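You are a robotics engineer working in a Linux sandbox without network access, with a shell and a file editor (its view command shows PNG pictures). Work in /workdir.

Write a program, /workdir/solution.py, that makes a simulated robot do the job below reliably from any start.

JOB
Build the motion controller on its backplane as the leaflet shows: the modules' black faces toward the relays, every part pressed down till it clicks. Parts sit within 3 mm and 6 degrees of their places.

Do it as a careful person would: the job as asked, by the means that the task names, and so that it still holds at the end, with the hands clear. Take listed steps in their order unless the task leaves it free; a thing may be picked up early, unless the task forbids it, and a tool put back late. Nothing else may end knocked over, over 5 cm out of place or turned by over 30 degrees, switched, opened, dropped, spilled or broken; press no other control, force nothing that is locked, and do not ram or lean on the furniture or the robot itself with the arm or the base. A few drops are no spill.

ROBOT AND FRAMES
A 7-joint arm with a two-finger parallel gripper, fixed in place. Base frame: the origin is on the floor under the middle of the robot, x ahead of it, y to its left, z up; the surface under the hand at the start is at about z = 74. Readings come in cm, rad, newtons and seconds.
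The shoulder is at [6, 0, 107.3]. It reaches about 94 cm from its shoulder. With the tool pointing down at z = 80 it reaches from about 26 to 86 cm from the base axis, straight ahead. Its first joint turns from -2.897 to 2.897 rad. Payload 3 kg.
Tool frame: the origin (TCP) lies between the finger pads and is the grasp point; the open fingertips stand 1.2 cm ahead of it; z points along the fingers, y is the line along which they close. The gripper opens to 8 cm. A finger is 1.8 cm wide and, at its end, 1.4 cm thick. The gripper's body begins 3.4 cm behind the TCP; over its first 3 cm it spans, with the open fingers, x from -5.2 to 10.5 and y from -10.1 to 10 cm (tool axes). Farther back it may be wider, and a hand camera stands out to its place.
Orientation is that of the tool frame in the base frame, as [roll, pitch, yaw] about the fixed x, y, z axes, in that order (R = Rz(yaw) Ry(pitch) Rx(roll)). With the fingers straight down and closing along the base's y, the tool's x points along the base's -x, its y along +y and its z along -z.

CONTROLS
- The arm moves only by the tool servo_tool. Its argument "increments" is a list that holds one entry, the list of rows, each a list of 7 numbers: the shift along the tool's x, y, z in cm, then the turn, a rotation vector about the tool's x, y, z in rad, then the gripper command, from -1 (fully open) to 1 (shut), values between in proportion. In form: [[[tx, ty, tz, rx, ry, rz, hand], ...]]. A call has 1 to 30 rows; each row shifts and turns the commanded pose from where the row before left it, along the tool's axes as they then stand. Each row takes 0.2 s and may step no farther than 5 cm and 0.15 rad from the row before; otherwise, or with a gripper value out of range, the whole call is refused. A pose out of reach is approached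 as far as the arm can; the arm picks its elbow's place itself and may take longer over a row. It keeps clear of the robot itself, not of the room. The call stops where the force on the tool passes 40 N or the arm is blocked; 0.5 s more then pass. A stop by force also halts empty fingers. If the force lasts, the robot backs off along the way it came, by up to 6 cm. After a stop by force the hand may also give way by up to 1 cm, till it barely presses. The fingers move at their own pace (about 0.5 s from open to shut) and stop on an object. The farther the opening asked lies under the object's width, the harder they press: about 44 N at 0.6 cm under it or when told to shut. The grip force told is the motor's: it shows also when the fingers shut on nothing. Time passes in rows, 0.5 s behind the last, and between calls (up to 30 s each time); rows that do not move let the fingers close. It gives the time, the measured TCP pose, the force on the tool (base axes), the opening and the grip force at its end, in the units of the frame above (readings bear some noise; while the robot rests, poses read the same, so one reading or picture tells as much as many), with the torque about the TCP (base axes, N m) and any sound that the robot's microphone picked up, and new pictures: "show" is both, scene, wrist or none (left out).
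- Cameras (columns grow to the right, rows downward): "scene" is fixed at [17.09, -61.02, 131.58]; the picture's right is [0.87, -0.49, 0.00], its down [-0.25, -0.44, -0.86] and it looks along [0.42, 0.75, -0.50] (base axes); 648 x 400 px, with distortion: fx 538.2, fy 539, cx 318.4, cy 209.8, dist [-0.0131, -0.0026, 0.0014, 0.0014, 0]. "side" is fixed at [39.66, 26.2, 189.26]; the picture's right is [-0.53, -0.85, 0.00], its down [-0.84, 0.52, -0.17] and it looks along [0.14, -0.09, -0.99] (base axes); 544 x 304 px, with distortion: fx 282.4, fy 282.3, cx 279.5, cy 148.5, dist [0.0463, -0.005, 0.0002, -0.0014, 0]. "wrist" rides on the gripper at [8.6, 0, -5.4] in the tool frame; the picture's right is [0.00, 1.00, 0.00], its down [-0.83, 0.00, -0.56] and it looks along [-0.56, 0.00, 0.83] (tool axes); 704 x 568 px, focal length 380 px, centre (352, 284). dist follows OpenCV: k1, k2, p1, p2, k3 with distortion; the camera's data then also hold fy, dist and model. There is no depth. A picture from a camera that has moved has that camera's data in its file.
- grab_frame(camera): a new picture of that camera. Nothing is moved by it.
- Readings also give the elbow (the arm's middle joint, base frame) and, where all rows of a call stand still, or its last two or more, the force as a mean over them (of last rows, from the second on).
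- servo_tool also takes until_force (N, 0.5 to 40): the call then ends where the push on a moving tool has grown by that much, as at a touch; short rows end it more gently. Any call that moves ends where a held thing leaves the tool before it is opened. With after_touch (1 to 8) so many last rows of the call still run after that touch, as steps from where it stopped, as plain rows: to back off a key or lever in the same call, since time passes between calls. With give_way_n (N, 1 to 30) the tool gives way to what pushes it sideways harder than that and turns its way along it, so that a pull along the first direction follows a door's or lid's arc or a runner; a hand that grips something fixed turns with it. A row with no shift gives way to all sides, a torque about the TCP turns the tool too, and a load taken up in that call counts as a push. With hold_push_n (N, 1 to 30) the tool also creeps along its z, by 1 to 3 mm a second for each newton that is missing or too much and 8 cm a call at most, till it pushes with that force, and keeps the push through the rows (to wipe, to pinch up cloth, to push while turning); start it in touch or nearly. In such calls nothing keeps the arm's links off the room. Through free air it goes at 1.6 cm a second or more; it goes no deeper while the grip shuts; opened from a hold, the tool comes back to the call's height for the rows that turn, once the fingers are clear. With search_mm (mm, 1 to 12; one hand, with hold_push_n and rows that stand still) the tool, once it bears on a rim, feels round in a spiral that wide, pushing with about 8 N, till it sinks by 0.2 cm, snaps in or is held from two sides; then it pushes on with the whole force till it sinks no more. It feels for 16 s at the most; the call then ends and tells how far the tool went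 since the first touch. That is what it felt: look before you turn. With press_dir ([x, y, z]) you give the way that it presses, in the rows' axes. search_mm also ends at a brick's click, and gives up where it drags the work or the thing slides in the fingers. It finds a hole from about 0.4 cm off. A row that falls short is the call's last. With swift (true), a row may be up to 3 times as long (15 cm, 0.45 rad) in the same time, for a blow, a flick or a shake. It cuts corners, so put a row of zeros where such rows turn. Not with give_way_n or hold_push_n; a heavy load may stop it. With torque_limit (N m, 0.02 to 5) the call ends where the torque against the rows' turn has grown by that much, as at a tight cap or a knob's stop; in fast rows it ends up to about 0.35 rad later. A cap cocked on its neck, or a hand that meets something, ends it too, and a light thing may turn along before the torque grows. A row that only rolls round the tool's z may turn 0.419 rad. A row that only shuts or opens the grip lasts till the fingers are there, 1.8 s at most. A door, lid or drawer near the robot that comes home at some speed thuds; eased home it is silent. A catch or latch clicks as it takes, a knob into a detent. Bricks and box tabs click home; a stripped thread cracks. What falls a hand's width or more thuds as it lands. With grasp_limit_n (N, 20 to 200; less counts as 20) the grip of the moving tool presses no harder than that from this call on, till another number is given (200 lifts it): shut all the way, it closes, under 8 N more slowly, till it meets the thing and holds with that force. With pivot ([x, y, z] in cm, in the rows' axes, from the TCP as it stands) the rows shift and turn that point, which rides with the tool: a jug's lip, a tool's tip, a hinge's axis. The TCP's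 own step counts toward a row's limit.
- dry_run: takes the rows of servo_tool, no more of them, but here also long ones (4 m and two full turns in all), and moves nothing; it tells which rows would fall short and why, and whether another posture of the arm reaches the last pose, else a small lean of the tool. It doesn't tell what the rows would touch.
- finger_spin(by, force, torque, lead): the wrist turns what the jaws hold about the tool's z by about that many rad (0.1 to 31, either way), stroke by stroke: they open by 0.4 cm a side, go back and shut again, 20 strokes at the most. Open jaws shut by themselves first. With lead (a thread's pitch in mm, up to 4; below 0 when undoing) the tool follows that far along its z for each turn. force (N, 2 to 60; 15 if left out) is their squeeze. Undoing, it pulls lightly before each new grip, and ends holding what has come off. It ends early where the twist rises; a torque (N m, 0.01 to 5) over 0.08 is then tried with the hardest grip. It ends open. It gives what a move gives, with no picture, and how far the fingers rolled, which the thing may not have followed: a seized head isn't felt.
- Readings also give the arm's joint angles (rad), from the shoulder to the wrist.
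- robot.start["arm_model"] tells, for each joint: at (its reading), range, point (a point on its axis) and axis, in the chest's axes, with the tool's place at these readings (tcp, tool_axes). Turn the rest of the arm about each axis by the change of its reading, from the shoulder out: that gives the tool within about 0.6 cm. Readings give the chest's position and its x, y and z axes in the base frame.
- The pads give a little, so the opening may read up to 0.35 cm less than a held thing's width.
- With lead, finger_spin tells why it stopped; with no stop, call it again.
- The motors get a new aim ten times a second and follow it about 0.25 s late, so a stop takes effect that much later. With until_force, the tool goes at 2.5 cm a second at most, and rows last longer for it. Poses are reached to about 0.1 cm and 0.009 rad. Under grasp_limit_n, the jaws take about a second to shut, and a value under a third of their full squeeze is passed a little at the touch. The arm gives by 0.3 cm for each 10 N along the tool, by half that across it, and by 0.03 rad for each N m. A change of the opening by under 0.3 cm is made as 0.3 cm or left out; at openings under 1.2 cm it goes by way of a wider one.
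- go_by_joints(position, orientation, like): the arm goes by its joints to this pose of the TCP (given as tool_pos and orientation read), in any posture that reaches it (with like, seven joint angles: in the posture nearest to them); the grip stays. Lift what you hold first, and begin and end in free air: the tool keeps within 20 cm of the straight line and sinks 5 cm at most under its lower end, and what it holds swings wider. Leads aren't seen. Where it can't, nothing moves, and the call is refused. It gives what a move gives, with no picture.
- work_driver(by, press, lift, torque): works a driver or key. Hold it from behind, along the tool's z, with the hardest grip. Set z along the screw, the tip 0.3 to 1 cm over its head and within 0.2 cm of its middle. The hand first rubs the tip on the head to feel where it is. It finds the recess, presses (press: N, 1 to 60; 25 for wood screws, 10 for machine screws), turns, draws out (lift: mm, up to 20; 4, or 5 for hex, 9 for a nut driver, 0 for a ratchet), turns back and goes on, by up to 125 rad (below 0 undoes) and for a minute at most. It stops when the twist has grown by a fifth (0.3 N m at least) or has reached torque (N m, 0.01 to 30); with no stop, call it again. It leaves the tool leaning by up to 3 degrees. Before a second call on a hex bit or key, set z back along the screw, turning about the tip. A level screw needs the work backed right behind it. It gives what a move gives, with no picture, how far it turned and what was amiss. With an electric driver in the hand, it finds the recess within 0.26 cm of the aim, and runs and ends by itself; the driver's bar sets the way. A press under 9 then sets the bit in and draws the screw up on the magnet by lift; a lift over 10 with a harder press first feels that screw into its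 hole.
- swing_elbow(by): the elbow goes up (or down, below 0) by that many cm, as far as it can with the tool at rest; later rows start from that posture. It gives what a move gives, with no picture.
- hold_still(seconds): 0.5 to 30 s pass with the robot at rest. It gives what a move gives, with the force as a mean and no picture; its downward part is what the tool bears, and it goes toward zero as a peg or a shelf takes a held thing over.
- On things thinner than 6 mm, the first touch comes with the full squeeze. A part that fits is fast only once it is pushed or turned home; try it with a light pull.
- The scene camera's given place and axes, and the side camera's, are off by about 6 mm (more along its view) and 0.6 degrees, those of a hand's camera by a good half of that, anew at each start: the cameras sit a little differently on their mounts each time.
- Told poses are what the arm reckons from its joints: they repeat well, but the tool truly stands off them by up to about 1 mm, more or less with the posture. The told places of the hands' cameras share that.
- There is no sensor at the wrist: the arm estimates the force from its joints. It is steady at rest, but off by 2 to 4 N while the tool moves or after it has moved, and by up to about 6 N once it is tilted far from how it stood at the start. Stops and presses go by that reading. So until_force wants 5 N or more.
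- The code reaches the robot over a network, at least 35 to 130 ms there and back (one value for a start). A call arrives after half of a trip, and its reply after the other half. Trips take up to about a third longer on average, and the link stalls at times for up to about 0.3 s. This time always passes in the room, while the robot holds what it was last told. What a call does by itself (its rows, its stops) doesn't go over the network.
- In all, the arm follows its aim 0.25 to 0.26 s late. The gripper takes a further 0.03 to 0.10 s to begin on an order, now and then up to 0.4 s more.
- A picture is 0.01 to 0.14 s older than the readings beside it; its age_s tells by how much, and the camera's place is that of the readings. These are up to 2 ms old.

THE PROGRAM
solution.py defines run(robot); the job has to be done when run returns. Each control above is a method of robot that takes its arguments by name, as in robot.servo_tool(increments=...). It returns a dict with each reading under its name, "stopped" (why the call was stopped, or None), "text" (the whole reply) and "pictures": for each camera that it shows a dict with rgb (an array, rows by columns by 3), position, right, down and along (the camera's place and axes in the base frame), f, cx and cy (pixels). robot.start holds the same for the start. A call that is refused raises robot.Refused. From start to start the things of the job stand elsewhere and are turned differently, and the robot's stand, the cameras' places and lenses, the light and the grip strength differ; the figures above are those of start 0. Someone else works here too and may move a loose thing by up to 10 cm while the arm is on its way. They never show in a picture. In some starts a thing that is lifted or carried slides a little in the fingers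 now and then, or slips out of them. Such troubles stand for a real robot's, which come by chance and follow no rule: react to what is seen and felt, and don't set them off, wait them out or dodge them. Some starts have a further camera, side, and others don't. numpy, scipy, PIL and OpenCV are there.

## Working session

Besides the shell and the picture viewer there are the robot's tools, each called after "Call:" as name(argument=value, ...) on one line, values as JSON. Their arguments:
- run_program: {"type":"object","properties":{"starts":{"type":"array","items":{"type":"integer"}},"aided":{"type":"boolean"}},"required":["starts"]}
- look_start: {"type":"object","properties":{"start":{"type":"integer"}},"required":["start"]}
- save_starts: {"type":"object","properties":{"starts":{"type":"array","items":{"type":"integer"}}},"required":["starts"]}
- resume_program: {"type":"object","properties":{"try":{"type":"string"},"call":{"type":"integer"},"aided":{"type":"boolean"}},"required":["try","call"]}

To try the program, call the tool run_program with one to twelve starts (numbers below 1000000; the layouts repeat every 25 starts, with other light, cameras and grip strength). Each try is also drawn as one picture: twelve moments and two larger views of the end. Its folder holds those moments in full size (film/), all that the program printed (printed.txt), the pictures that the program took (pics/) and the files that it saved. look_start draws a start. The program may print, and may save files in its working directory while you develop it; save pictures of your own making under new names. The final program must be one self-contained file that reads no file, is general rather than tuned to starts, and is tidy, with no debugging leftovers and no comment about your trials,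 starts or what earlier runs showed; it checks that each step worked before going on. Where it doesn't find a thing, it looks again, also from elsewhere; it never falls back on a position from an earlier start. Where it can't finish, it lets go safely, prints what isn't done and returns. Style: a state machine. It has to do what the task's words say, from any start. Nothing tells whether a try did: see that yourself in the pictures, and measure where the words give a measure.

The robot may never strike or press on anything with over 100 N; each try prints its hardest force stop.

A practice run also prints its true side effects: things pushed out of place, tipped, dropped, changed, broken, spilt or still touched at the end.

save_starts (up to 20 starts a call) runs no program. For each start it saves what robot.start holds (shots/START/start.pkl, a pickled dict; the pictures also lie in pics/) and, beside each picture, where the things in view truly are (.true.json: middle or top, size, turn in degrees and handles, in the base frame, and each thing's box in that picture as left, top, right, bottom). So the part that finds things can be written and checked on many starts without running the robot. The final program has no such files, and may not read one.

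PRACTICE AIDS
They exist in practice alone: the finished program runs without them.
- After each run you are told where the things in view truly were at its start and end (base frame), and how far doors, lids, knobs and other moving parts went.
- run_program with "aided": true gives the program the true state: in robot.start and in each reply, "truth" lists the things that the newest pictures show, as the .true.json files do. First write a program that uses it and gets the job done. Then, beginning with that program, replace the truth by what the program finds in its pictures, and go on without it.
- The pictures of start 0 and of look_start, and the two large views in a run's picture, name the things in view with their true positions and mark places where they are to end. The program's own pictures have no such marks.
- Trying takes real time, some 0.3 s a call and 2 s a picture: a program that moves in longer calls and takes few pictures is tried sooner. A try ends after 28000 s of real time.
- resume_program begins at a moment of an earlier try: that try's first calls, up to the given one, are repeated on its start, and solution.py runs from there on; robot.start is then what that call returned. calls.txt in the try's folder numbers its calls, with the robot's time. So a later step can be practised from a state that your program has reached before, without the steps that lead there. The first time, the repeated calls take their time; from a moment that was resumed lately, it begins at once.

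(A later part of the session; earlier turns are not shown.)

```bash
cd /workdir && python3 build.py && cat src/a_model.py src/b_arm.py
```

```text
"""Builds the motion controller on its backplane, in the order of the leaflet.

The parts lie on their sides.  Each one is found with the hand camera, moved to a free
spot if it cannot be taken where it lies, picked up with a leaning hand and stood upright,
taken again from above, and pressed into its seat till it clicks.  A state machine chooses
every step from what was last seen and felt.

Lengths are in cm, angles in rad; a pose is a 4 x 4 matrix.
"""
import contextlib
import enum
import functools
import itertools
import math

import cv2
import numpy as np
from scipy import ndimage
from scipy.spatial.transform import Rotation

# ---------------------------------------------------------------------------- geometry

X, Y, Z = np.eye(3)
AXES = np.array([X, Y, Z, -X, -Y, -Z])
DEG = math.pi / 180
CORNERS = np.array(list(itertools.product((-1.0, 1.0), repeat=3)))


def pose(rot=None, at=(0, 0, 0)):
    out = np.eye(4)
    if rot is not None:
        out[:3, :3] = rot
    out[:3, 3] = at
    return out


def spin(vector):
    return cv2.Rodrigues(np.asarray(vector, float))[0]


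def spin_of(rot):
    return Rotation.from_matrix(rot).as_rotvec()


def turned(axis, angle):
    return pose(spin(axis * angle))


def shifted(vector):
    return pose(at=vector)


def inverse(frame):
    return np.linalg.inv(frame)


def moved(frame, points):
    return np.asarray(points, float) @ frame[:3, :3].T + frame[:3, 3]


def wrap(angle, middle=0.0):
    return (angle - middle + math.pi) % (2 * math.pi) - math.pi + middle


def apart(a, b):
    """Distance and angle between two poses."""
    return (float(np.linalg.norm(a[:3, 3] - b[:3, 3])),
            float(np.linalg.norm(spin_of(a[:3, :3].T @ b[:3, :3]))))


def downward(yaw, tilt=0.0):
    """A tool that points down; a positive tilt raises its camera side."""
    return spin(Z * yaw) @ np.diag([-1.0, 1.0, -1.0]) @ spin(Y * tilt)


class Boxes:
    """A set of oriented boxes."""

    def __init__(self, middle=(), half=(), rot=None):
        self.middle = np.array(middle, float).reshape(-1, 3)
        self.half = np.array(half, float).reshape(-1, 3)
        self.rot = np.tile(np.eye(3), (len(self.half), 1, 1)) if rot is None else np.array(rot)

    @staticmethod
    def spanning(*spans):
        """Boxes along the axes, each given as (x0, x1, y0, y1, z0, z1)."""
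        spans = np.array(spans, float).reshape(-1, 3, 2)
        return Boxes(spans.mean(2), np.abs(spans[..., 1] - spans[..., 0]) / 2)

    def __add__(self, other):
        return Boxes(np.vstack([self.middle, other.middle]), np.vstack([self.half, other.half]),
                     np.vstack([self.rot, other.rot]))

    def __len__(self):
        return len(self.half)

    def __getitem__(self, which):
        return Boxes(self.middle[which], self.half[which], self.rot[which].reshape(-1, 3, 3))

    def at(self, frame):
        return Boxes(moved(frame, self.middle), self.half, frame[:3, :3] @ self.rot)

    def grown(self, by):
        return Boxes(self.middle, self.half + by, self.rot)

    def corners(self):
        return self.middle[:, None] + (CORNERS * self.half[:, None]) @ self.rot.transpose(0, 2, 1)

    def local(self, points):
        """Points in the frame of each box: [box, point, 3]."""
        return (points[None] - self.middle[:, None]) @ self.rot

    def distances(self, points):
        """Distance of each point from each box: [box, point]."""
        outside = np.maximum(np.abs(self.local(points)) - self.half[:, None], 0)
        return np.sqrt((outside * outside).sum(2))

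    def hide(self, points, eye):
        """Which points lie behind a box, as seen from the eye."""
        if not len(self):
            return np.zeros(len(points), bool)
        start = self.local(points)
        way = self.local(eye[None]) - start + 1e-9
        a, b = (-self.half[:, None] - start) / way, (self.half[:, None] - start) / way
        enter, leave = np.minimum(a, b).max(2), np.maximum(a, b).min(2)
        return ((leave > np.maximum(enter, 0)) & (enter < 1)).any(0)


def block(x, y, z0, z1, at=(0.0, 0.0)):
    """The span of a box, x wide and y deep, that stands on z0."""
    return (at[0] - x / 2, at[0] + x / 2, at[1] - y / 2, at[1] + y / 2, z0, z1)


class Edges:
    """Points along straight edges, with the direction of the edge at each."""

    def __init__(self, lines, spacing):
        points, ways = [], []
        for a, b in np.array(lines, float):
            length = np.linalg.norm(b - a)
            count = int(np.clip(length / spacing, 2, 24))
            end = min(0.15 / length, 0.3)
            points.append(a + np.linspace(end, 1 - end, count)[:, None] * (b - a))
            ways.append(np.tile((b - a) / length, (count, 1)))
        self.points, self.ways = np.vstack(points), np.vstack(ways)


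def outline(x, y, z, at=(0.0, 0.0)):
    ring = [(at[0] + i * x / 2, at[1] + j * y / 2, z) for i, j in ((-1, -1), (1, -1), (1, 1), (-1, 1))]
    return list(zip(ring, ring[1:] + ring[:1]))


def box_lines(boxes):
    return [(c[i], c[i ^ bit]) for c in boxes.corners() for i in range(8) for bit in (1, 2, 4)
            if not i & bit]


def patch(xs, ys, zs):
    return np.stack(np.meshgrid(xs, ys, zs, indexing="ij"), -1).reshape(-1, 3).astype(float)


# ---------------------------------------------------------------------------- the kit

# What a pixel is labelled as; the last three are further looks that a surface may have.
TABLE, BLACK, GREY, WHITE, BLUE, RED, YELLOW, GREEN, ORANGE, PURPLE, UNSEEN, METAL, GLARE, SHEEN = range(14)


class Shape:
    """A kind of part, standing upright on its origin as it does on the backplane.

    pieces: (span, colour), stacked along z; the last one is the body, which is gripped.
    marks:  (dark points, plain points beside them, face normal, least contrast) that tell its sides apart.
    plug:   how deep it enters its seat.
    across: the axis along which the fingers close when they put it in.
    inlays: (span, colour) of what is set into its top.
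    """

    def __init__(self, name, pieces, plug, across, marks=(), inlays=(), keyed=False):
        self.name, self.plug, self.across, self.marks, self.keyed = name, plug, across, marks, keyed
        self.looks = [(Boxes.spanning(span), colour) for span, colour in (*pieces, *inlays)]
        self.boxes = Boxes.spanning(*[span for span, _ in pieces])
        self.colours = [colour for _, colour in pieces]
        self.colour = self.colours[-1]
        self.corners = self.boxes.corners()
        self.size = np.ptp(self.corners.reshape(-1, 3), axis=0)
        self.middle = Z * self.size[2] / 2
        self.body_middle, self.body_size = self.boxes.middle[-1], 2 * self.boxes.half[-1]
        self.hull = Boxes(self.middle, self.size / 2)
        self.edges = Edges(box_lines(self.boxes), max(self.size) / 14)

    def gripped(self, across):
        """The middle and the size of the box that the pads meet when they close along an axis."""
        if abs(across[2]) < 0.5:
            return self.body_middle, self.body_size
        foot = self.corners[self.corners[:, 0, 2] < 0.01].reshape(-1, 3)
        return self.middle, np.array([*np.ptp(foot, axis=0)[:2], self.size[2]])

    def resting(self, up, yaw, xy, floor):
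        """The pose in which its axis `up` points up and its middle is over xy."""
        rot = spin(Z * yaw) @ (spin(np.cross(up, Z) * math.pi / 2) if abs(up[2]) < 0.5
                               else np.diag([1.0, up[2], up[2]]))
        height = floor + np.abs(up) @ self.size / 2
        return pose(rot, np.array([xy[0], xy[1], height]) - rot @ self.middle)


def module(name, width, colour):
    """Its marks are the vents in its sides, its black face, and the black stripe on its top."""
    vents, across = np.array([3.4, 3.8, 4.2, 4.6]), np.linspace(-1.2, 1.2, 7)
    along = np.linspace(-0.7, 0.7, 5)
    marks = [(patch(s * width / 2, across, vents), patch(s * width / 2, across, vents - 0.2), s * X, 0.0)
             for s in (-1, 1)]
    marks.append((patch(along, -2.7, [2.5, 5.2]), patch(along, -2.7, [1.6, 1.9]), -Y, 0.1))
    marks.append((patch(along, -2.18, 6.7), patch(along, 2.18, 6.7), Z, 0.15))
    inlays = [(block(width - 0.3, 0.6, 6.6, 6.71, (0, -2.18)), GLARE), (block(1.25, 3.0, 6.6, 6.71), UNSEEN)]
    return Shape(name + " module", [(block(width, 5.4, 0, 6.7), colour)], 1.3, 1, marks, inlays, keyed=True)


def terminal_block(name, colour):
    holes = np.arange(-1.25, 1.3, 0.5)
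    marks = [(patch(s * 0.7, holes, [1.82, 1.96]), patch(s * 0.7, holes, [1.3, 1.45]), s * X, 0.0)
             for s in (-1, 1)]
    return Shape(name + " terminal block", [(block(1.0, 2.8, 0, 0.9), colour),
                                            (block(1.4, 3.4, 0.9, 2.7), colour)], 0.9, 1, marks)


MEMORY = Shape("memory block", [(block(1.2, 1.7, 0, 0.95), METAL),
                                (block(1.42, 1.92, 0.95, 2.76), BLACK)], 0.9, 1)
RELAY = Shape("relay", [(block(1.7, 0.12, 0, 0.7, (0, -0.74)), UNSEEN),
                        (block(1.7, 0.12, 0, 0.7, (0, 0.74)), UNSEEN),
                        (block(2.2, 2.8, 0.7, 1.1), BLACK),
                        (block(2.12, 2.72, 1.1, 4.1), ORANGE)], 0.7, 0)
FUSE = Shape("fuse carrier", [(block(1.0, 2.2, 0, 1.2), BLACK),
                              (block(1.4, 2.6, 1.2, 3.1), PURPLE)], 1.2, 0)

# The backplane's frame: origin on the table under its middle, x along the row of bays,
# y from the relays toward the modules.  A module's black face is its -y face.
BAYS = [("supply", "blue", BLUE, 3.8, -9.8), ("processor", None, GREY, 4.4, -4.7),
        ("input", "white", WHITE, 2.4, -0.3), ("output", "red", RED, 2.4, 3.1),
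        ("safety", "yellow", YELLOW, 2.4, 6.5), ("axis", "green", GREEN, 3.0, 10.2)]
RELAY_X, FUSE_X = (-10.0, -5.4, -0.8), (5.2, 9.8)
BAY_Y, SOCKET_Y = 3.2, -4.8
PLATE_TOP, RAIL_TOP, BAY_FLOOR, BAY_RIM, RELAY_RIM, FUSE_RIM = 0.3, 0.7, 0.8, 2.1, 1.6, 2.0
MODULE_TOP = BAY_FLOOR + 6.7


def leaflet_steps():
    """The seats in the leaflet's order, each as (shape, pose on the backplane)."""
    rims = [(module(name, width, colour), x, BAY_Y, BAY_RIM) for name, _, colour, width, x in BAYS]
    rims += [(terminal_block(word, colour) if word else MEMORY, x, BAY_Y, MODULE_TOP)
             for _, word, colour, _, x in BAYS]
    rims += [(RELAY, x, SOCKET_Y, RELAY_RIM) for x in RELAY_X]
    rims += [(FUSE, x, SOCKET_Y, FUSE_RIM) for x in FUSE_X]
    return [(shape, shifted([x, y, rim - shape.plug])) for shape, x, y, rim in rims]


PLATE_BOXES = Boxes.spanning(block(28.9, 16.5, 0, PLATE_TOP + 0.2),
                             block(26.2, 7.2, 0, BAY_RIM, (0, BAY_Y)),
                             block(26.2, 4.2, 0, FUSE_RIM, (0, SOCKET_Y)))
PLATE_RELIEF = Boxes.spanning(
    block(26.1, 7.1, 0, RAIL_TOP - 0.1, (0, BAY_Y)), block(26.1, 4.1, 0, RAIL_TOP - 0.1, (0, SOCKET_Y)),
    *[block(0.5, 6.4, 0, BAY_RIM, (x + s * (width / 2 + 0.27), BAY_Y))
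      for *_, width, x in BAYS for s in (-1, 1)],
    *[block(25.3, 0.5, 0, BAY_RIM, (-0.3, BAY_Y + s * 2.97)) for s in (-1, 1)],
    *[block(2.9, 2.9, 0, RELAY_RIM - 0.1, (x, SOCKET_Y)) for x in RELAY_X],
    *[block(1.95, 2.95, 0, FUSE_RIM - 0.1, (x, SOCKET_Y)) for x in FUSE_X])
PLATE_SHEET = Boxes.spanning(block(28.9, 16.5, 0, PLATE_TOP - 0.1),
                             *[block(0.8, 0.8, 0, 0.65, (i * 13.55, j * 7.35)) for i in (-1, 1) for j in (-1, 1)])
PLATE_LOOKS = ([(PLATE_SHEET, WHITE), (PLATE_RELIEF, GLARE)]
               + [(Boxes.spanning(block(width - 1.1, 3.5, 0, BAY_FLOOR, (x, BAY_Y))), YELLOW) for *_, width, x in BAYS]
               + [(Boxes.spanning(block(width + 0.2, 1.0, 0, PLATE_TOP, (x, -1.19))), colour)
                  for _, _, colour, width, x in BAYS])
PLATE_EDGES = Edges(
    outline(28.9, 16.5, PLATE_TOP - 0.04)
    + outline(26.2, 4.2, RAIL_TOP - 0.02, (0, SOCKET_Y))
    + [line for *_, width, x in BAYS for line in outline(width - 1.16, 3.44, BAY_FLOOR - 0.01, (x, 3.21))]
    + [line for *_, width, x in BAYS for line in outline(width + 0.18, 0.98, PLATE_TOP, (x, -1.19))]
    + [line for x in FUSE_X for line in outline(2.04, 3.04, FUSE_RIM, (x, SOCKET_Y + 0.01))], 0.45)
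TABLE_SPAN = (-70.0, 70.0, -42.0, 52.0)
TABLE_SLAB = Boxes.spanning((*TABLE_SPAN, -1, 0))
LEAFLET_WIDTH, LEAFLET_HEIGHT, LEAFLET_LEAN = 42.3, 30.2, 30 * DEG
LEAFLET_SHEET = Boxes.spanning(block(LEAFLET_WIDTH, 0.3, 0, LEAFLET_HEIGHT, (0, 0.15))).at(
    turned(X, -LEAFLET_LEAN))
LEAFLET_BOXES = LEAFLET_SHEET + Boxes.spanning(block(LEAFLET_WIDTH, 18.0, 0, 0.4, (0, 9.0)),
                                               block(LEAFLET_WIDTH, 10.0, 0, 13.0, (0, 13.0)))


# ---------------------------------------------------------------------------- the hand

FINGER_TIP, FULLY_OPEN, RELEASE_PLAY = 1.2, 8.0, 0.9
HAND_BODY = Boxes.spanning(
    (-2.2, 2.2, -10.1, 10.1, -5.0, -3.4), (-2.7, 2.7, -10.2, 10.2, -8.0, -4.8),
    (-3.2, 3.2, -10.2, 10.2, -11.0, -8.0), (-4.4, 4.4, -9.0, 10.3, -15.0, -10.8),
    (-5.25, -2.7, -1.6, 1.6, -8.2, -4.45), (2.8, 9.0, -0.6, 0.6, -10.0, -7.0)
) + Boxes([(9.3, 0, -6.6)], [(1.25, 1.4, 1.15)], [spin(Y * -0.597)])


def finger_boxes(opening):
    y = opening / 2
    return Boxes.spanning(*[span for s in (-1, 1) for span in (
        (-0.9, 0.9, s * y, s * (y + 1.4), -0.8, FINGER_TIP),
        (-1.0, 1.0, s * (y + 0.7), s * (y + 2.0), -1.7, -0.8),
        (-1.05, 1.05, s * (y + 1.0), s * (y + 2.6), -3.4, -1.7))])


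def hand_boxes(opening):
    return HAND_BODY + finger_boxes(opening)


def gaps(boxes, frames, obstacles, enough=4.0):
    """For each frame, the least gap between the boxes carried there and the obstacles."""
    out = np.full(len(frames), enough)
    if not len(obstacles) or not len(frames):
        return out
    middle = (frames[:, :3, :3] @ boxes.middle.T).transpose(0, 2, 1) + frames[:, None, :3, 3]
    reach = np.tile(np.linalg.norm(boxes.half, axis=1), len(frames))
    bottom = (frames[:, 2, :3] @ boxes.corners().transpose(0, 2, 1)).min(2).T + frames[:, None, 2, 3]
    high = obstacles.corners()[..., 2].max(1)[:, None] > bottom.ravel() - enough
    obstacles, high = obstacles[high.any(1)], high[high.any(1)]
    other, index = np.nonzero(high & (obstacles.distances(middle.reshape(-1, 3)) < reach + enough))
    frame, own = np.divmod(index, len(boxes))
    back = obstacles.rot[other].transpose(0, 2, 1)
    rot = back @ frames[frame, :3, :3] @ boxes.rot[own]
    way = (back @ (middle[frame, own] - obstacles.middle[other])[..., None])[..., 0]
    a, b, size = obstacles.half[other], boxes.half[own], np.abs(rot)
    gap = np.maximum((np.abs(way) - a - (size @ b[..., None])[..., 0]).max(1),
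                     (np.abs((way[:, None] @ rot)[:, 0]) - b - (a[:, None] @ size)[:, 0]).max(1))
    for i, j in itertools.product(range(3), repeat=2):
        k, l, m, n = (i + 1) % 3, (i + 2) % 3, (j + 1) % 3, (j + 2) % 3
        span = (np.abs(way[:, l] * rot[:, k, j] - way[:, k] * rot[:, l, j])
                - a[:, k] * size[:, l, j] - a[:, l] * size[:, k, j]
                - b[:, m] * size[:, i, n] - b[:, n] * size[:, i, m])
        length = np.hypot(rot[:, k, j], rot[:, l, j])
        gap = np.maximum(gap, np.where(length > 0.05, span / np.maximum(length, 0.05), -np.inf))
    np.minimum.at(out, frame, gap)
    return out


def lowest(boxes, frames):
    """For each frame, the height of the lowest corner of the boxes carried there."""
    return (frames[..., 2, :3] @ boxes.corners().reshape(-1, 3).T).min(-1) + frames[..., 2, 3]


# ---------------------------------------------------------------------------- the arm

WRIST_BEND, ANY_BEND = 0.15, -math.pi
ARM_GIVE = 0.03  # cm for each newton


def tool_pose(reading):
    return pose(Rotation.from_euler("xyz", reading["orientation"]).as_matrix(), reading["tool_pos"])


class Kinematics:
    """Predicts the arm's posture, with the elbow up, for poses of the tool.

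    As a rule the wrist is kept bent and not swung far: through the straight posture it may flip over.
    """

    STRETCHED, STRAIGHT, WRIST_SWING = 0.47, 0.12, 1.9
    HAND_LENGTH, WRIST_OFFSET, LONGEST = 21.0, 8.8, 71.7
    LINK_RADII = np.array([5.5, 6.0, 5.0, 5.2, 5.0, 6.0, 6.0, 6.5])

    def __init__(self, start):
        model = start["arm_model"]
        chest = pose(np.array(start["chest axes"]).T, start["chest position"])
        self.at = np.array(model["at"])
        self.low, self.high = np.array(model["range"]).T
        self.points = moved(chest, model["point"])
        axes = np.array(model["axis"]) @ chest[:3, :3].T
        self.axes = axes / np.linalg.norm(axes, axis=1)[:, None]
        self.tool = tool_pose(start)
        self.shoulder = self.points[0]
        self.roll_middle = (self.low[6] + self.high[6]) / 2

    def forward(self, joints):
        """Tool poses, and a point on each joint's axis with that axis."""
        frame = np.tile(np.eye(4), (len(joints), 1, 1))
        points, axes = [], []
        for point, axis, angle in zip(self.points, self.axes, (joints - self.at).T):
            points.append(frame[:, :3, :3] @ point + frame[:, :3, 3])
            axes.append(frame[:, :3, :3] @ axis)
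            cross = np.cross(np.eye(3), axis)
            step = np.tile(np.eye(4), (len(joints), 1, 1))
            step[:, :3, :3] += (np.sin(angle)[:, None, None] * cross
                                + (1 - np.cos(angle))[:, None, None] * (cross @ cross))
            step[:, :3, 3] = point - step[:, :3, :3] @ point
            frame = frame @ step
        return frame @ self.tool, np.stack(points, 1), np.stack(axes, 1)

    def solve(self, frames, bend=WRIST_BEND):
        """Joint angles for each frame, and how far they stay from their limits (< 0: no way)."""
        way = frames[:, :3, 3] - self.HAND_LENGTH * frames[:, :3, 2] - self.shoulder
        bearing = np.arctan2(way[:, 1], way[:, 0])
        joints = np.tile([0.0, 0.6, 0.0, 1.9, 0.0, 0.7, 0.0], (len(frames), 1))
        joints[:, 0] = bearing
        joints[:, 6] = bearing - np.arctan2(-frames[:, 1, 0] - frames[:, 0, 1],
                                            frames[:, 1, 1] - frames[:, 0, 0])
        free = [0, 1, 3, 4, 5, 6]
        for _ in range(24):
            tool, points, axes = self.forward(joints)
            error = np.hstack([frames[:, :3, 3] - tool[:, :3, 3],
                               20 * spin_of(frames[:, :3, :3] @ tool[:, :3, :3].transpose(0, 2, 1))])
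            slope = np.concatenate([np.cross(axes, tool[:, None, :3, 3] - points), 20 * axes], 2)[:, free]
            step = np.linalg.solve(slope @ slope.transpose(0, 2, 1) + 0.3 * np.eye(6),
                                   slope @ error[..., None])[..., 0]
            joints[:, free] += step / np.maximum(np.abs(step).max(1, keepdims=True) / 0.4, 1)
            joints[:, 3] = np.maximum(joints[:, 3], self.STRETCHED + 0.04)
            if np.abs(step).max() < 1e-3:
                break
        flipped = np.abs(wrap(joints[:, 4])) > self.WRIST_SWING
        joints[flipped, 4:] = joints[flipped, 4:] * [1, -1, 1] + [math.pi, 0, math.pi]
        straight = np.abs(joints[:, 5]) < self.STRAIGHT
        joints[:, 4], joints[:, 6] = (wrap(joints[:, 4]) * ~straight,
                                      wrap(joints[:, 6] + joints[:, 4] * straight, self.roll_middle))
        room = np.minimum(joints - self.low, self.high - joints).min(1)
        room = np.min([room, joints[:, 3] - self.STRETCHED + 0.15, joints[:, 5] - bend,
                       self.WRIST_SWING - np.abs(joints[:, 4])], axis=0)
        return joints, np.where(np.linalg.norm(error, axis=1) < np.where(straight, 1.0, 0.1), room, -1.0)

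    def in_reach(self, frames):
        """A quick test of whether the arm is long enough for these poses."""
        way = frames[:, :3, 3] - self.HAND_LENGTH * frames[:, :3, 2] - self.shoulder
        along = (way * frames[:, :3, 2]).sum(1)
        beside = np.linalg.norm(way - along[:, None] * frames[:, :3, 2], axis=1)
        return np.hypot(along, beside - self.WRIST_OFFSET) < self.LONGEST

    def elbow_drift(self, joints, tool):
        """How far the elbow is from its highest place."""
        elbows = self.forward(np.array([joints, self.solve(tool[None])[0][0]]))[1][:, 3]
        return np.linalg.norm(elbows[0] - elbows[1])

    def link_gaps(self, joints, obstacles, floor):
        """The least gap between the wrist and forearm, taken as balls, and their surroundings."""
        tool, points, axes = self.forward(joints)
        elbow, wrist, side = points[:, 3], points[:, 4], axes[:, 5]
        balls = [wrist, wrist + 7.5 * side]
        balls += [tool[:, :3, 3] - back * tool[:, :3, 2] for back in (16, 21, 25)]
        balls += [wrist + share * (elbow - wrist) + out * side
                  for share, out in ((0.2, 7), (0.4, 4), (0.6, 0))]
        balls = np.stack(balls, 1)
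        near = obstacles.distances(balls.reshape(-1, 3)).min(0).reshape(balls.shape[:2])
        return (np.minimum(near, balls[..., 2] - floor) - self.LINK_RADII).min(1)

    def to_polar(self, frame, roll):
        """A tool pose as (radius, bearing, height, lean x, lean y, twist) about the first joint.

        Of the twists that differ by whole turns, it gives the one that goes with that roll of
        the last joint, so that a straight line in these numbers keeps off the joint's stops.
        """
        way = frame[:3, 3] - self.shoulder
        bearing = math.atan2(way[1], way[0])
        rot = spin(Z * -bearing) @ frame[:3, :3]
        axis = np.cross(-Z, rot[:, 2])
        lean = axis / max(np.linalg.norm(axis), 1e-9) * math.acos(np.clip(-rot[2, 2], -1, 1))
        flat = spin(-lean) @ rot
        twist = wrap(math.atan2(-flat[0, 1], flat[1, 1]), -roll)
        return np.array([math.hypot(way[0], way[1]), bearing, frame[2, 3], lean[0], lean[1], twist])

    def from_polar(self, polar):
        radius, bearing, height, lean_x, lean_y, twist = polar
        around = spin(Z * bearing)
        return pose(around @ spin([lean_x, lean_y, 0]) @ downward(twist),
                    [*(self.shoulder + radius * around[:, 0])[:2], height])

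    def polar_way(self, corners):
        """Tool poses along straight lines between polar corners, with a pause at each corner."""
        way = [corners[0]] * 2
        for start, end in zip(corners, corners[1:]):
            count = math.ceil(np.linalg.norm((end - start) * [1, max(start[0], end[0]), 1, 22, 22, 22]) / 3)
            way += [*np.linspace(start, end, count + 1)[1:], end] if count else []
        return np.array([self.from_polar(polar) for polar in way])


def between(a, b, step, turn):
    """Poses on the straight way from a to b, without a."""
    distance, angle = apart(a, b)
    count = max(1, math.ceil(max(distance / step, angle / turn)))
    rotation = spin_of(a[:3, :3].T @ b[:3, :3])
    return [pose(a[:3, :3] @ spin(rotation * s), a[:3, 3] + s * (b[:3, 3] - a[:3, 3]))
            for s in np.arange(1, count + 1) / count]


class Arm:
    """Sends poses to the robot and keeps its last reading."""

    MOST_ROWS = 30

    def __init__(self, robot):
        self.robot, self.reading = robot, robot.start
        self.grip = -1.0
        self.clicks = 0

    @property
    def pose(self):
        return tool_pose(self.reading)

    @property
    def joints(self):
        return np.array(self.reading["joint angles"])

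    @property
    def width(self):
        return self.reading["width"]

    @property
    def push(self):
        """The force with which the tool bears down."""
        return self.reading["wrist_force"][2]

    def note(self, reading):
        self.reading = reading
        heard = str(reading.get("heard", ""))
        self.clicks += "snap" in heard or "click" in heard
        return not reading["stopped"]

    def send(self, rows, **options):
        """Runs the rows; False if the robot stopped them."""
        rows = [[float(value) for value in row] + [self.grip] for row in rows]
        return self.note(self.robot.servo_tool(increments=[rows], show="none", **options))

    def follow(self, way, step=4.0, **options):
        """Moves through the poses; False if the robot stopped on the way or fell short."""
        dense = [self.pose]
        for goal in way:
            dense += between(dense[-1], goal, step, 0.14)
        for first in range(1, len(dense), self.MOST_ROWS - 1):
            chunk = [self.pose, *between(self.pose, dense[first], 4.9, 0.148),
                     *dense[first + 1:first + self.MOST_ROWS - 1]]
            steps = [inverse(a) @ b for a, b in zip(chunk, chunk[1:])][:self.MOST_ROWS]
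            if not self.send([[*s[:3, 3], *spin_of(s[:3, :3])] for s in steps], **options):
                return False
            distance, angle = apart(self.pose, chunk[-1])
            if distance > 1.5 or angle > 0.1:
                return False
        return True

    def creep(self, goal, force, step=0.5):
        """Moves slowly to the goal; False if something pushed back before."""
        return self.follow([goal], step, until_force=force)

    def settle_at(self, goal):
        """Takes out what is left of the error after a move."""
        for _ in range(2):
            distance, angle = apart(self.pose, goal)
            if distance < 0.04 and angle < 0.008:
                break
            self.follow([goal], 0.5)

    def want_opening(self, opening):
        self.grip = float(np.clip(1 - 2 * opening / FULLY_OPEN, -1, 1))

    def open_to(self, opening):
        """Moves the fingers alone, and once more if a stop has halted them."""
        self.want_opening(opening)
        if not self.send([np.zeros(6)]):
            self.send([np.zeros(6)])

    def shut(self):
        self.open_to(0.0)

    def press_down(self, force, **options):
        self.send([np.zeros(6)] * 5, hold_push_n=force, press_dir=(-self.pose[2, :3]).tolist(), **options)

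    def change_posture(self, control, **arguments):
        """Calls a control that the robot may refuse; then the arm stays as it is."""
        with contextlib.suppress(self.robot.Refused):
            self.note(control(**arguments))
```

```bash
cd /workdir && sed -n 1,330p src/d_plan.py
```

```text
# ---------------------------------------------------------------------------- what is where

class Part:
    """One part of the kit and what is known of it.

    sure:   how it rests was seen from several sides, or the hand has put it so.
    stray:  it rests in some odd way, or close against something.
    range:  from how far it was last measured.
    votes:  how much speaks for each of its half turns.
    missed: the tool poses from which it could not be taken.
    """

    def __init__(self, shape):
        self.shape, self.seated, self.sure, self.stray = shape, False, False, False
        self.pose = self.last_place = None
        self.range, self.votes = math.inf, np.zeros(4)
        self.missed = []

    @property
    def middle(self):
        return moved(self.pose, self.shape.middle)

    @property
    def hull(self):
        return self.shape.hull.at(self.pose)

    @property
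    def up(self):
        """The axis of its own that points up."""
        axis = np.abs(self.pose[2, :3]).argmax()
        return np.eye(3)[axis] * np.sign(self.pose[2, axis])

    def lose(self):
        self.last_place, self.pose, self.sure, self.stray = self.middle, None, False, False
        self.range, self.votes = math.inf, np.zeros(4)

    def put_at(self, frame, stray=False):
        self.pose, self.sure, self.stray = frame, True, stray
        self.range, self.votes = math.inf, np.array([0.25, 0, 0, 0])

    def settle(self, floor):
        """Lays the pose flat on the table, if that is how it rests."""
        level = pose(spin(np.cross(self.pose[:3, :3] @ self.up, Z)) @ self.pose[:3, :3], self.middle)
        level[2, 3] = floor + np.abs(self.up) @ self.shape.size / 2
        if abs(level[2, 3] - self.middle[2]) < 0.2 and apart(level, self.pose)[1] < 0.12:
            self.put_at(level @ shifted(-self.shape.middle))

    def rests_like(self, sighting):
        return sighting.shape is self.shape and any(apart(turn, self.pose)[1] < 0.5
                                                    for turn in half_turns(self.shape, sighting.pose))

    def fitted(self, view, frame, around=Boxes()):
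        """The pose slid over the table onto the edges in a view, and the share of them that was found."""
        middle = moved(frame, self.shape.middle)
        scale = view.focal[0] / np.linalg.norm(middle - view.eye)
        return fit_pose(self.shape.edges, self.shape.boxes.grown(-0.02), [view], frame, shifted(middle),
                        [0.3, 0.3, 0, 0, 0, 0.15], [2 + scale * cm for cm in (0.25, 0.15, 0.06, 0.02)], around)

    def refine(self, view, frame, around):
        """Takes the pose from a view: by its edges, and by its marks which way round it is."""
        shape, middle = self.shape, moved(frame, self.shape.middle)
        self.range = float(np.linalg.norm(middle - view.eye))
        turns = half_turns(shape, self.fitted(view, frame, around)[0])
        if self.pose is not None:
            angles = [apart(turn, self.pose)[1] for turn in turns]
            self.votes = 0.6 * self.votes[np.arange(4) ^ np.argmin(angles)] * (min(angles) < 0.5)
        agreements = Window(view, shape, middle, view.cover(around)).compare(turns)[0]
        self.votes += (agreements - agreements.max()) * 30 / self.range
        self.votes += [mark_contrast(view, shape, turn, around) for turn in turns]
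        best = (self.votes + [0.02, 0, 0, 0]).argmax()
        self.pose, self.votes = self.fitted(view, turns[best], around)[0], self.votes[np.arange(4) ^ best]


class Bench:
    """The table with the backplane, the leaflet and the parts."""

    CELL = 2.0

    def __init__(self, floor):
        self.plate, self.leaflet = shifted(Z * floor), None
        self.steps = leaflet_steps()
        self.parts = [Part(shape) for shape, _ in self.steps]
        self.built, self.held = 0, None
        self.cells = patch(np.arange(*TABLE_SPAN[:2], self.CELL), np.arange(*TABLE_SPAN[2:], self.CELL), 0)
        self.bare = np.zeros(len(self.cells), bool)

    @property
    def floor(self):
        return self.plate[2, 3]

    @property
    def loose(self):
        return [p for p in self.parts if not p.seated and p is not self.held and p.pose is not None]

    @property
    def missing(self):
        return [p for p in self.parts if p.pose is None]

    def seat(self, step):
        return self.plate @ self.steps[step][1]

    def assembly(self, built=None):
        """The backplane with so many parts on it."""
        return sum((self.steps[step][0].hull.at(self.seat(step))
                    for step in range(self.built if built is None else built)), PLATE_BOXES.at(self.plate))

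    def fixtures(self, built=None):
        if self.leaflet is None:
            return Boxes.spanning(block(400, 400, self.floor, self.floor + LEAFLET_HEIGHT * math.cos(LEAFLET_LEAN)))
        return self.assembly(built) + LEAFLET_BOXES.at(self.leaflet).grown(0.8)

    def obstacles(self, but=None, built=None):
        return sum((p.hull for p in self.loose if p is not but), self.fixtures(built))

    def scenery(self, but=None):
        """All that is known, in detail: boxes, each set with its look.  Grey tops count as light."""
        looks = [(boxes.at(self.plate), look) for boxes, look in [(TABLE_SLAB, TABLE), *PLATE_LOOKS]]
        looks += [(boxes.at(part.pose), WHITE if look == GREY else look)
                  for part in self.parts if part.seated and part is not but for boxes, look in part.shape.looks]
        looks += [(part.hull.grown(0.15), UNSEEN) for part in self.loose if part is not but]
        return looks + [(LEAFLET_BOXES.at(self.leaflet).grown(0.3), UNSEEN)]

    def solids(self, but=None):
        return sum((boxes for boxes, _ in self.scenery(but)), Boxes())

    def doubts(self, part, views):
        """Whether the views show that a part is not where it is thought to be."""
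        solids = self.solids(part)
        frame, share = fit_freely(part.shape, part.pose, views, solids)
        off = np.linalg.norm(moved(frame, part.shape.middle) - part.middle)
        return colour_share(views, part.shape, part.pose, solids) < 0.45 or (share > 0.6 and off > 0.6)

    def wrong_pose(self, part, views, play=0.3):
        """The pose of a part in its seat, if it is the wrong way round or leans by more than the play."""
        shape, solids, foot = part.shape, self.solids(part), part.pose @ shifted(Z * part.shape.plug)
        upright = inverse(foot) @ right_way_round(shape, part.pose, views, solids, 0.1)
        fits = [fit_pose(shape.edges, shape.boxes.grown(-0.02), views, foot @ pose(spin(a * X + b * Y)) @ upright,
                         foot, [0.01] * 3 + [0.1, 0.1, 0.01], [6, 4, 3, 2], solids.grown(-0.1))
                for a, b in itertools.product((0, 0.1, -0.1), repeat=2)]
        frame = max(fits, key=lambda fit: fit[1])[0]
        off = np.linalg.norm(moved(frame, shape.corners) - moved(part.pose, shape.corners), axis=2).max()
        return frame if off > play else None

    def grid(self, cell):
        """Points over the backplane and the table round it: [x, y, z, 3]."""
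        axes = np.arange(-36, 36, cell), np.arange(-26, 30, cell), np.arange(0.5, 13, cell)
        return moved(self.plate, np.stack(np.meshgrid(*axes, indexing="ij"), -1))

    def spots(self):
        """Places that lie well inside the table's top."""
        rows = len(np.arange(*TABLE_SPAN[:2], self.CELL))
        top = (self.bare | (self.assembly(0).distances(moved(self.plate, self.cells)).min(0) < 3)).reshape(rows, -1)
        top = cv2.morphologyEx(np.pad(top, 8).astype(np.uint8), cv2.MORPH_CLOSE, np.ones((7, 7)))
        return moved(self.plate, self.cells[cv2.erode(top, np.ones((9, 9)))[8:-8, 8:-8].ravel() > 0])

    def observe(self, view):
        """Brings the loose parts up to date with a view; returns those that it shows."""
        cells = moved(self.plate, self.cells)
        self.bare |= (view.labels_at(view.project(cells)) == TABLE) & (np.linalg.norm(cells - view.eye, axis=1) < 65)
        fixed = self.assembly() + LEAFLET_BOXES.at(self.leaflet).grown(0.2)
        masked = view.cover(sum((p.hull for p in self.loose if p.stray), fixed).grown(0.15))
        shapes = list(dict.fromkeys(p.shape for p in self.parts if not p.seated))
        sightings, shown = find_parts(view, shapes, self.plate, masked), []
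        for part in self.loose:
            distance = np.linalg.norm(part.middle - view.eye)
            if part.stray or distance > 60 or not view.inside(view.project(part.middle)):
                continue
            frame, agreement, sight = climb(Window(view, part.shape, part.middle, masked), part.pose, (0.08,))
            here = min(sightings, key=lambda s: np.linalg.norm(s.middle - part.middle), default=None)
            if here and np.linalg.norm(here.middle - part.middle) < max(part.shape.size) / 2:
                alike = part.rests_like(here)
                open_to_change = distance < 1.15 * part.range and (alike or not part.sure)
                if here.agreement > agreement + (0.05 if open_to_change else 0.3):
                    if not alike:
                        part.lose()
                        continue
                    frame, agreement, part.range = here.pose, here.agreement, math.inf
                sightings.remove(here)
            if sight > 0.5 and agreement < 0.1:
                part.lose()
            elif sight > 0.5 and (agreement > 0.5 or (distance < 25 and part.fitted(view, frame)[1] > 0.7)):
                shown.append(part)
                if distance < 20 or (distance < 1.15 * part.range and sight > 0.8):
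                    part.refine(view, frame, self.in_front(view, part, frame))
        for sighting in sorted(sightings, key=lambda s: -s.agreement):
            part = self.owner(sighting, shown)
            if part:
                part.votes, part.sure = np.zeros(4), False
                part.refine(view, sighting.pose, self.in_front(view, part, sighting.pose))
                shown.append(part)
        return shown

    def in_front(self, view, part, frame):
        """The things that may hide some of a part."""
        around = self.obstacles(part)
        middle = moved(frame, part.shape.middle)
        nearer = around.distances(view.eye[None])[:, 0] < np.linalg.norm(middle - view.eye)
        nearer &= around.distances(middle[None])[:, 0] > 0.3
        return around[nearer]

    def owner(self, sighting, shown):
        """The part that a new sighting belongs to: a missing one, or one that has been moved."""
        missing = [p for p in self.missing if p.shape is sighting.shape]
        if missing:
            return missing[0]
        others = [p for p in self.loose if p.shape is sighting.shape and p not in shown and not p.stray
                  and sighting.agreement > 0.7 and np.linalg.norm(p.middle - sighting.middle) < 14]
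        return min(others, key=lambda p: np.linalg.norm(p.middle - sighting.middle), default=None)


# ---------------------------------------------------------------------------- ways to hold a part

PAD = patch(np.linspace(-0.8, 0.8, 7), 0, np.linspace(-0.6, 1.1, 7))
HOVER = 5.0


class Hold:
    """A grip on a part: the tool's pose in the part's frame.

    up:   the part's axis that points up when it is set down again.
    ease: how much less the hand leans then, which keeps it off the table.
    skew: the turn by which the jaws are off square as they close; they set the part square.
    seat: the part's pose on the backplane, if the grip is for putting it in.
    """

    def __init__(self, tool, width, merit, up, ease=0.0, skew=np.zeros(3), seat=None):
        self.tool, self.width, self.merit, self.up = tool, width, merit, up
        self.ease, self.skew, self.seat = ease, skew, seat
        self.put = tool @ turned(Y, ease)

    def on(self, part):
        """Where the tool goes to take the part."""
        return skewed(part, self.skew) @ self.tool


def skewed(part, skew):
    return part.pose @ pose(spin(skew), part.shape.body_middle) @ shifted(-part.shape.body_middle)


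def raised(frames, by):
    return shifted(Z * by) @ frames


def backed_off(tools, by):
    """Tool poses drawn back upward in the plane of the pads."""
    away = Z - tools[..., 2:3, 1] * tools[..., :3, 1]
    tools = tools.copy()
    tools[..., :3, 3] += by * away / np.linalg.norm(away, axis=-1, keepdims=True)
    return tools


def pad_share(shape, tools):
    """For each tool pose in the part's frame, how much of a pad lies on the part's body."""
    points = PAD @ tools[:, :3, :3].transpose(0, 2, 1) + tools[:, None, :3, 3]
    middle, size = shape.gripped(tools[0, :3, 1])
    return (np.abs(points - middle) < size / 2).all(2).mean(1)


def firm_holds(shape, tools):
    """Of tool poses in the part's frame, those that grip it well, with their merits."""
    depth = ((shape.corners.reshape(-1, 3) - tools[:, None, :3, 3]) * tools[:, None, :3, 2]).sum(2).min(1)
    share = pad_share(shape, tools)
    lever = np.linalg.norm(tools[:, :3, :3] @ PAD.mean(0) + tools[:, :3, 3] - shape.gripped(tools[0, :3, 1])[0], axis=1)
    good = (depth > -2.9) & (share > 0.15)
    return tools[good], (np.sqrt(share) - 0.06 * lever)[good]


def clear_of_table(tools, width):
    return np.minimum(lowest(finger_boxes(width), tools) - 0.22, lowest(HAND_BODY, tools) - 0.4)


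def hold_options(shape, up, across, tilt):
    """Tool poses in the part's frame on a grid over the body, with their merits."""
    rest = shape.resting(up, 0.0, (0, 0), 0.0)
    middle, size = shape.gripped(across)
    closing, body = rest[:3, :3] @ across, moved(rest, middle)
    rot = downward(math.atan2(-closing[0], closing[1]), tilt)
    along = np.cross(closing, Z)
    length, height = np.abs(np.array([along, Z]) @ rest[:3, :3]) @ size / 2 + 1
    grid = patch(np.arange(-length, length, 0.1 + length / 20), 0, np.arange(-height, height, 0.07))
    tools = np.tile(pose(rot), (len(grid), 1, 1))
    tools[:, :3, 3] = body + grid[:, :1] * along + grid[:, 2:] * Z
    width = np.abs(across) @ size
    tools = inverse(rest) @ tools[clear_of_table(tools, width) > 0]
    return *firm_holds(shape, tools), width


def closing_axes(shape, up):
    return [sign * axis for axis in (X, Y, Z) for sign in (1, -1)
            if not axis @ up and (axis[2] == 0 or len(shape.boxes) == 1 or shape.size[0] < 2)]


@functools.cache
def turning_holds(shape, up):
    """Grips that turn a part by a quarter turn toward upright."""
    up, holds = np.array(up), []
    for across, tilt in itertools.product(closing_axes(shape, up), np.arange(43, 56, 2) * DEG):
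        new_up = np.cross(across, up)
        if new_up[2] <= up[2] or (up[2] == 0 and new_up[2] == 0):
            continue
        tools, merits, width = hold_options(shape, up, across, tilt)
        rest = shape.resting(new_up, 0.0, (0, 0), 0.0)
        options = []
        for ease in np.array([0, 2, 4]) * DEG:
            clear = clear_of_table(rest @ tools @ turned(Y, ease), width)
            score = np.where(clear > 0, merits - 1.5 * ease + 0.3 * np.minimum(clear, 0.5), -1)
            if len(score) and score.max() > 0:
                options.append(Hold(tools[score.argmax()], width, score.max(), new_up, ease))
        holds += sorted(options, key=lambda hold: -hold.merit)[:1]
    return holds


@functools.cache
def shifting_holds(shape, up):
    """Grips that move a part as it lies: by its middle, or by an end or askew where it is far off."""
    up, holds = np.array(up), []
    for across, tilt in itertools.product(closing_axes(shape, up), np.array([-30, -15, 0, 15, 30, 40, 50]) * DEG):
        tools, merits, width = hold_options(shape, up, across, tilt)
        if not len(tools):
            continue
        forward = tools[:, :3, 3] @ np.cross(across, up) * np.sign(tilt)
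        firm = merits > 0.6 * merits.max()
        for index in {merits.argmax(), np.where(firm, forward, -np.inf).argmax()}:
            merit = merits[index] - 0.25 * abs(tilt) - 0.2 * abs(across[2])
            holds += [Hold(tools[index], width, merit - 1.5 * abs(skew), up, skew=skew * up)
                      for skew in np.array([0, -12, 12, -24, 24]) * DEG]
    return holds
```

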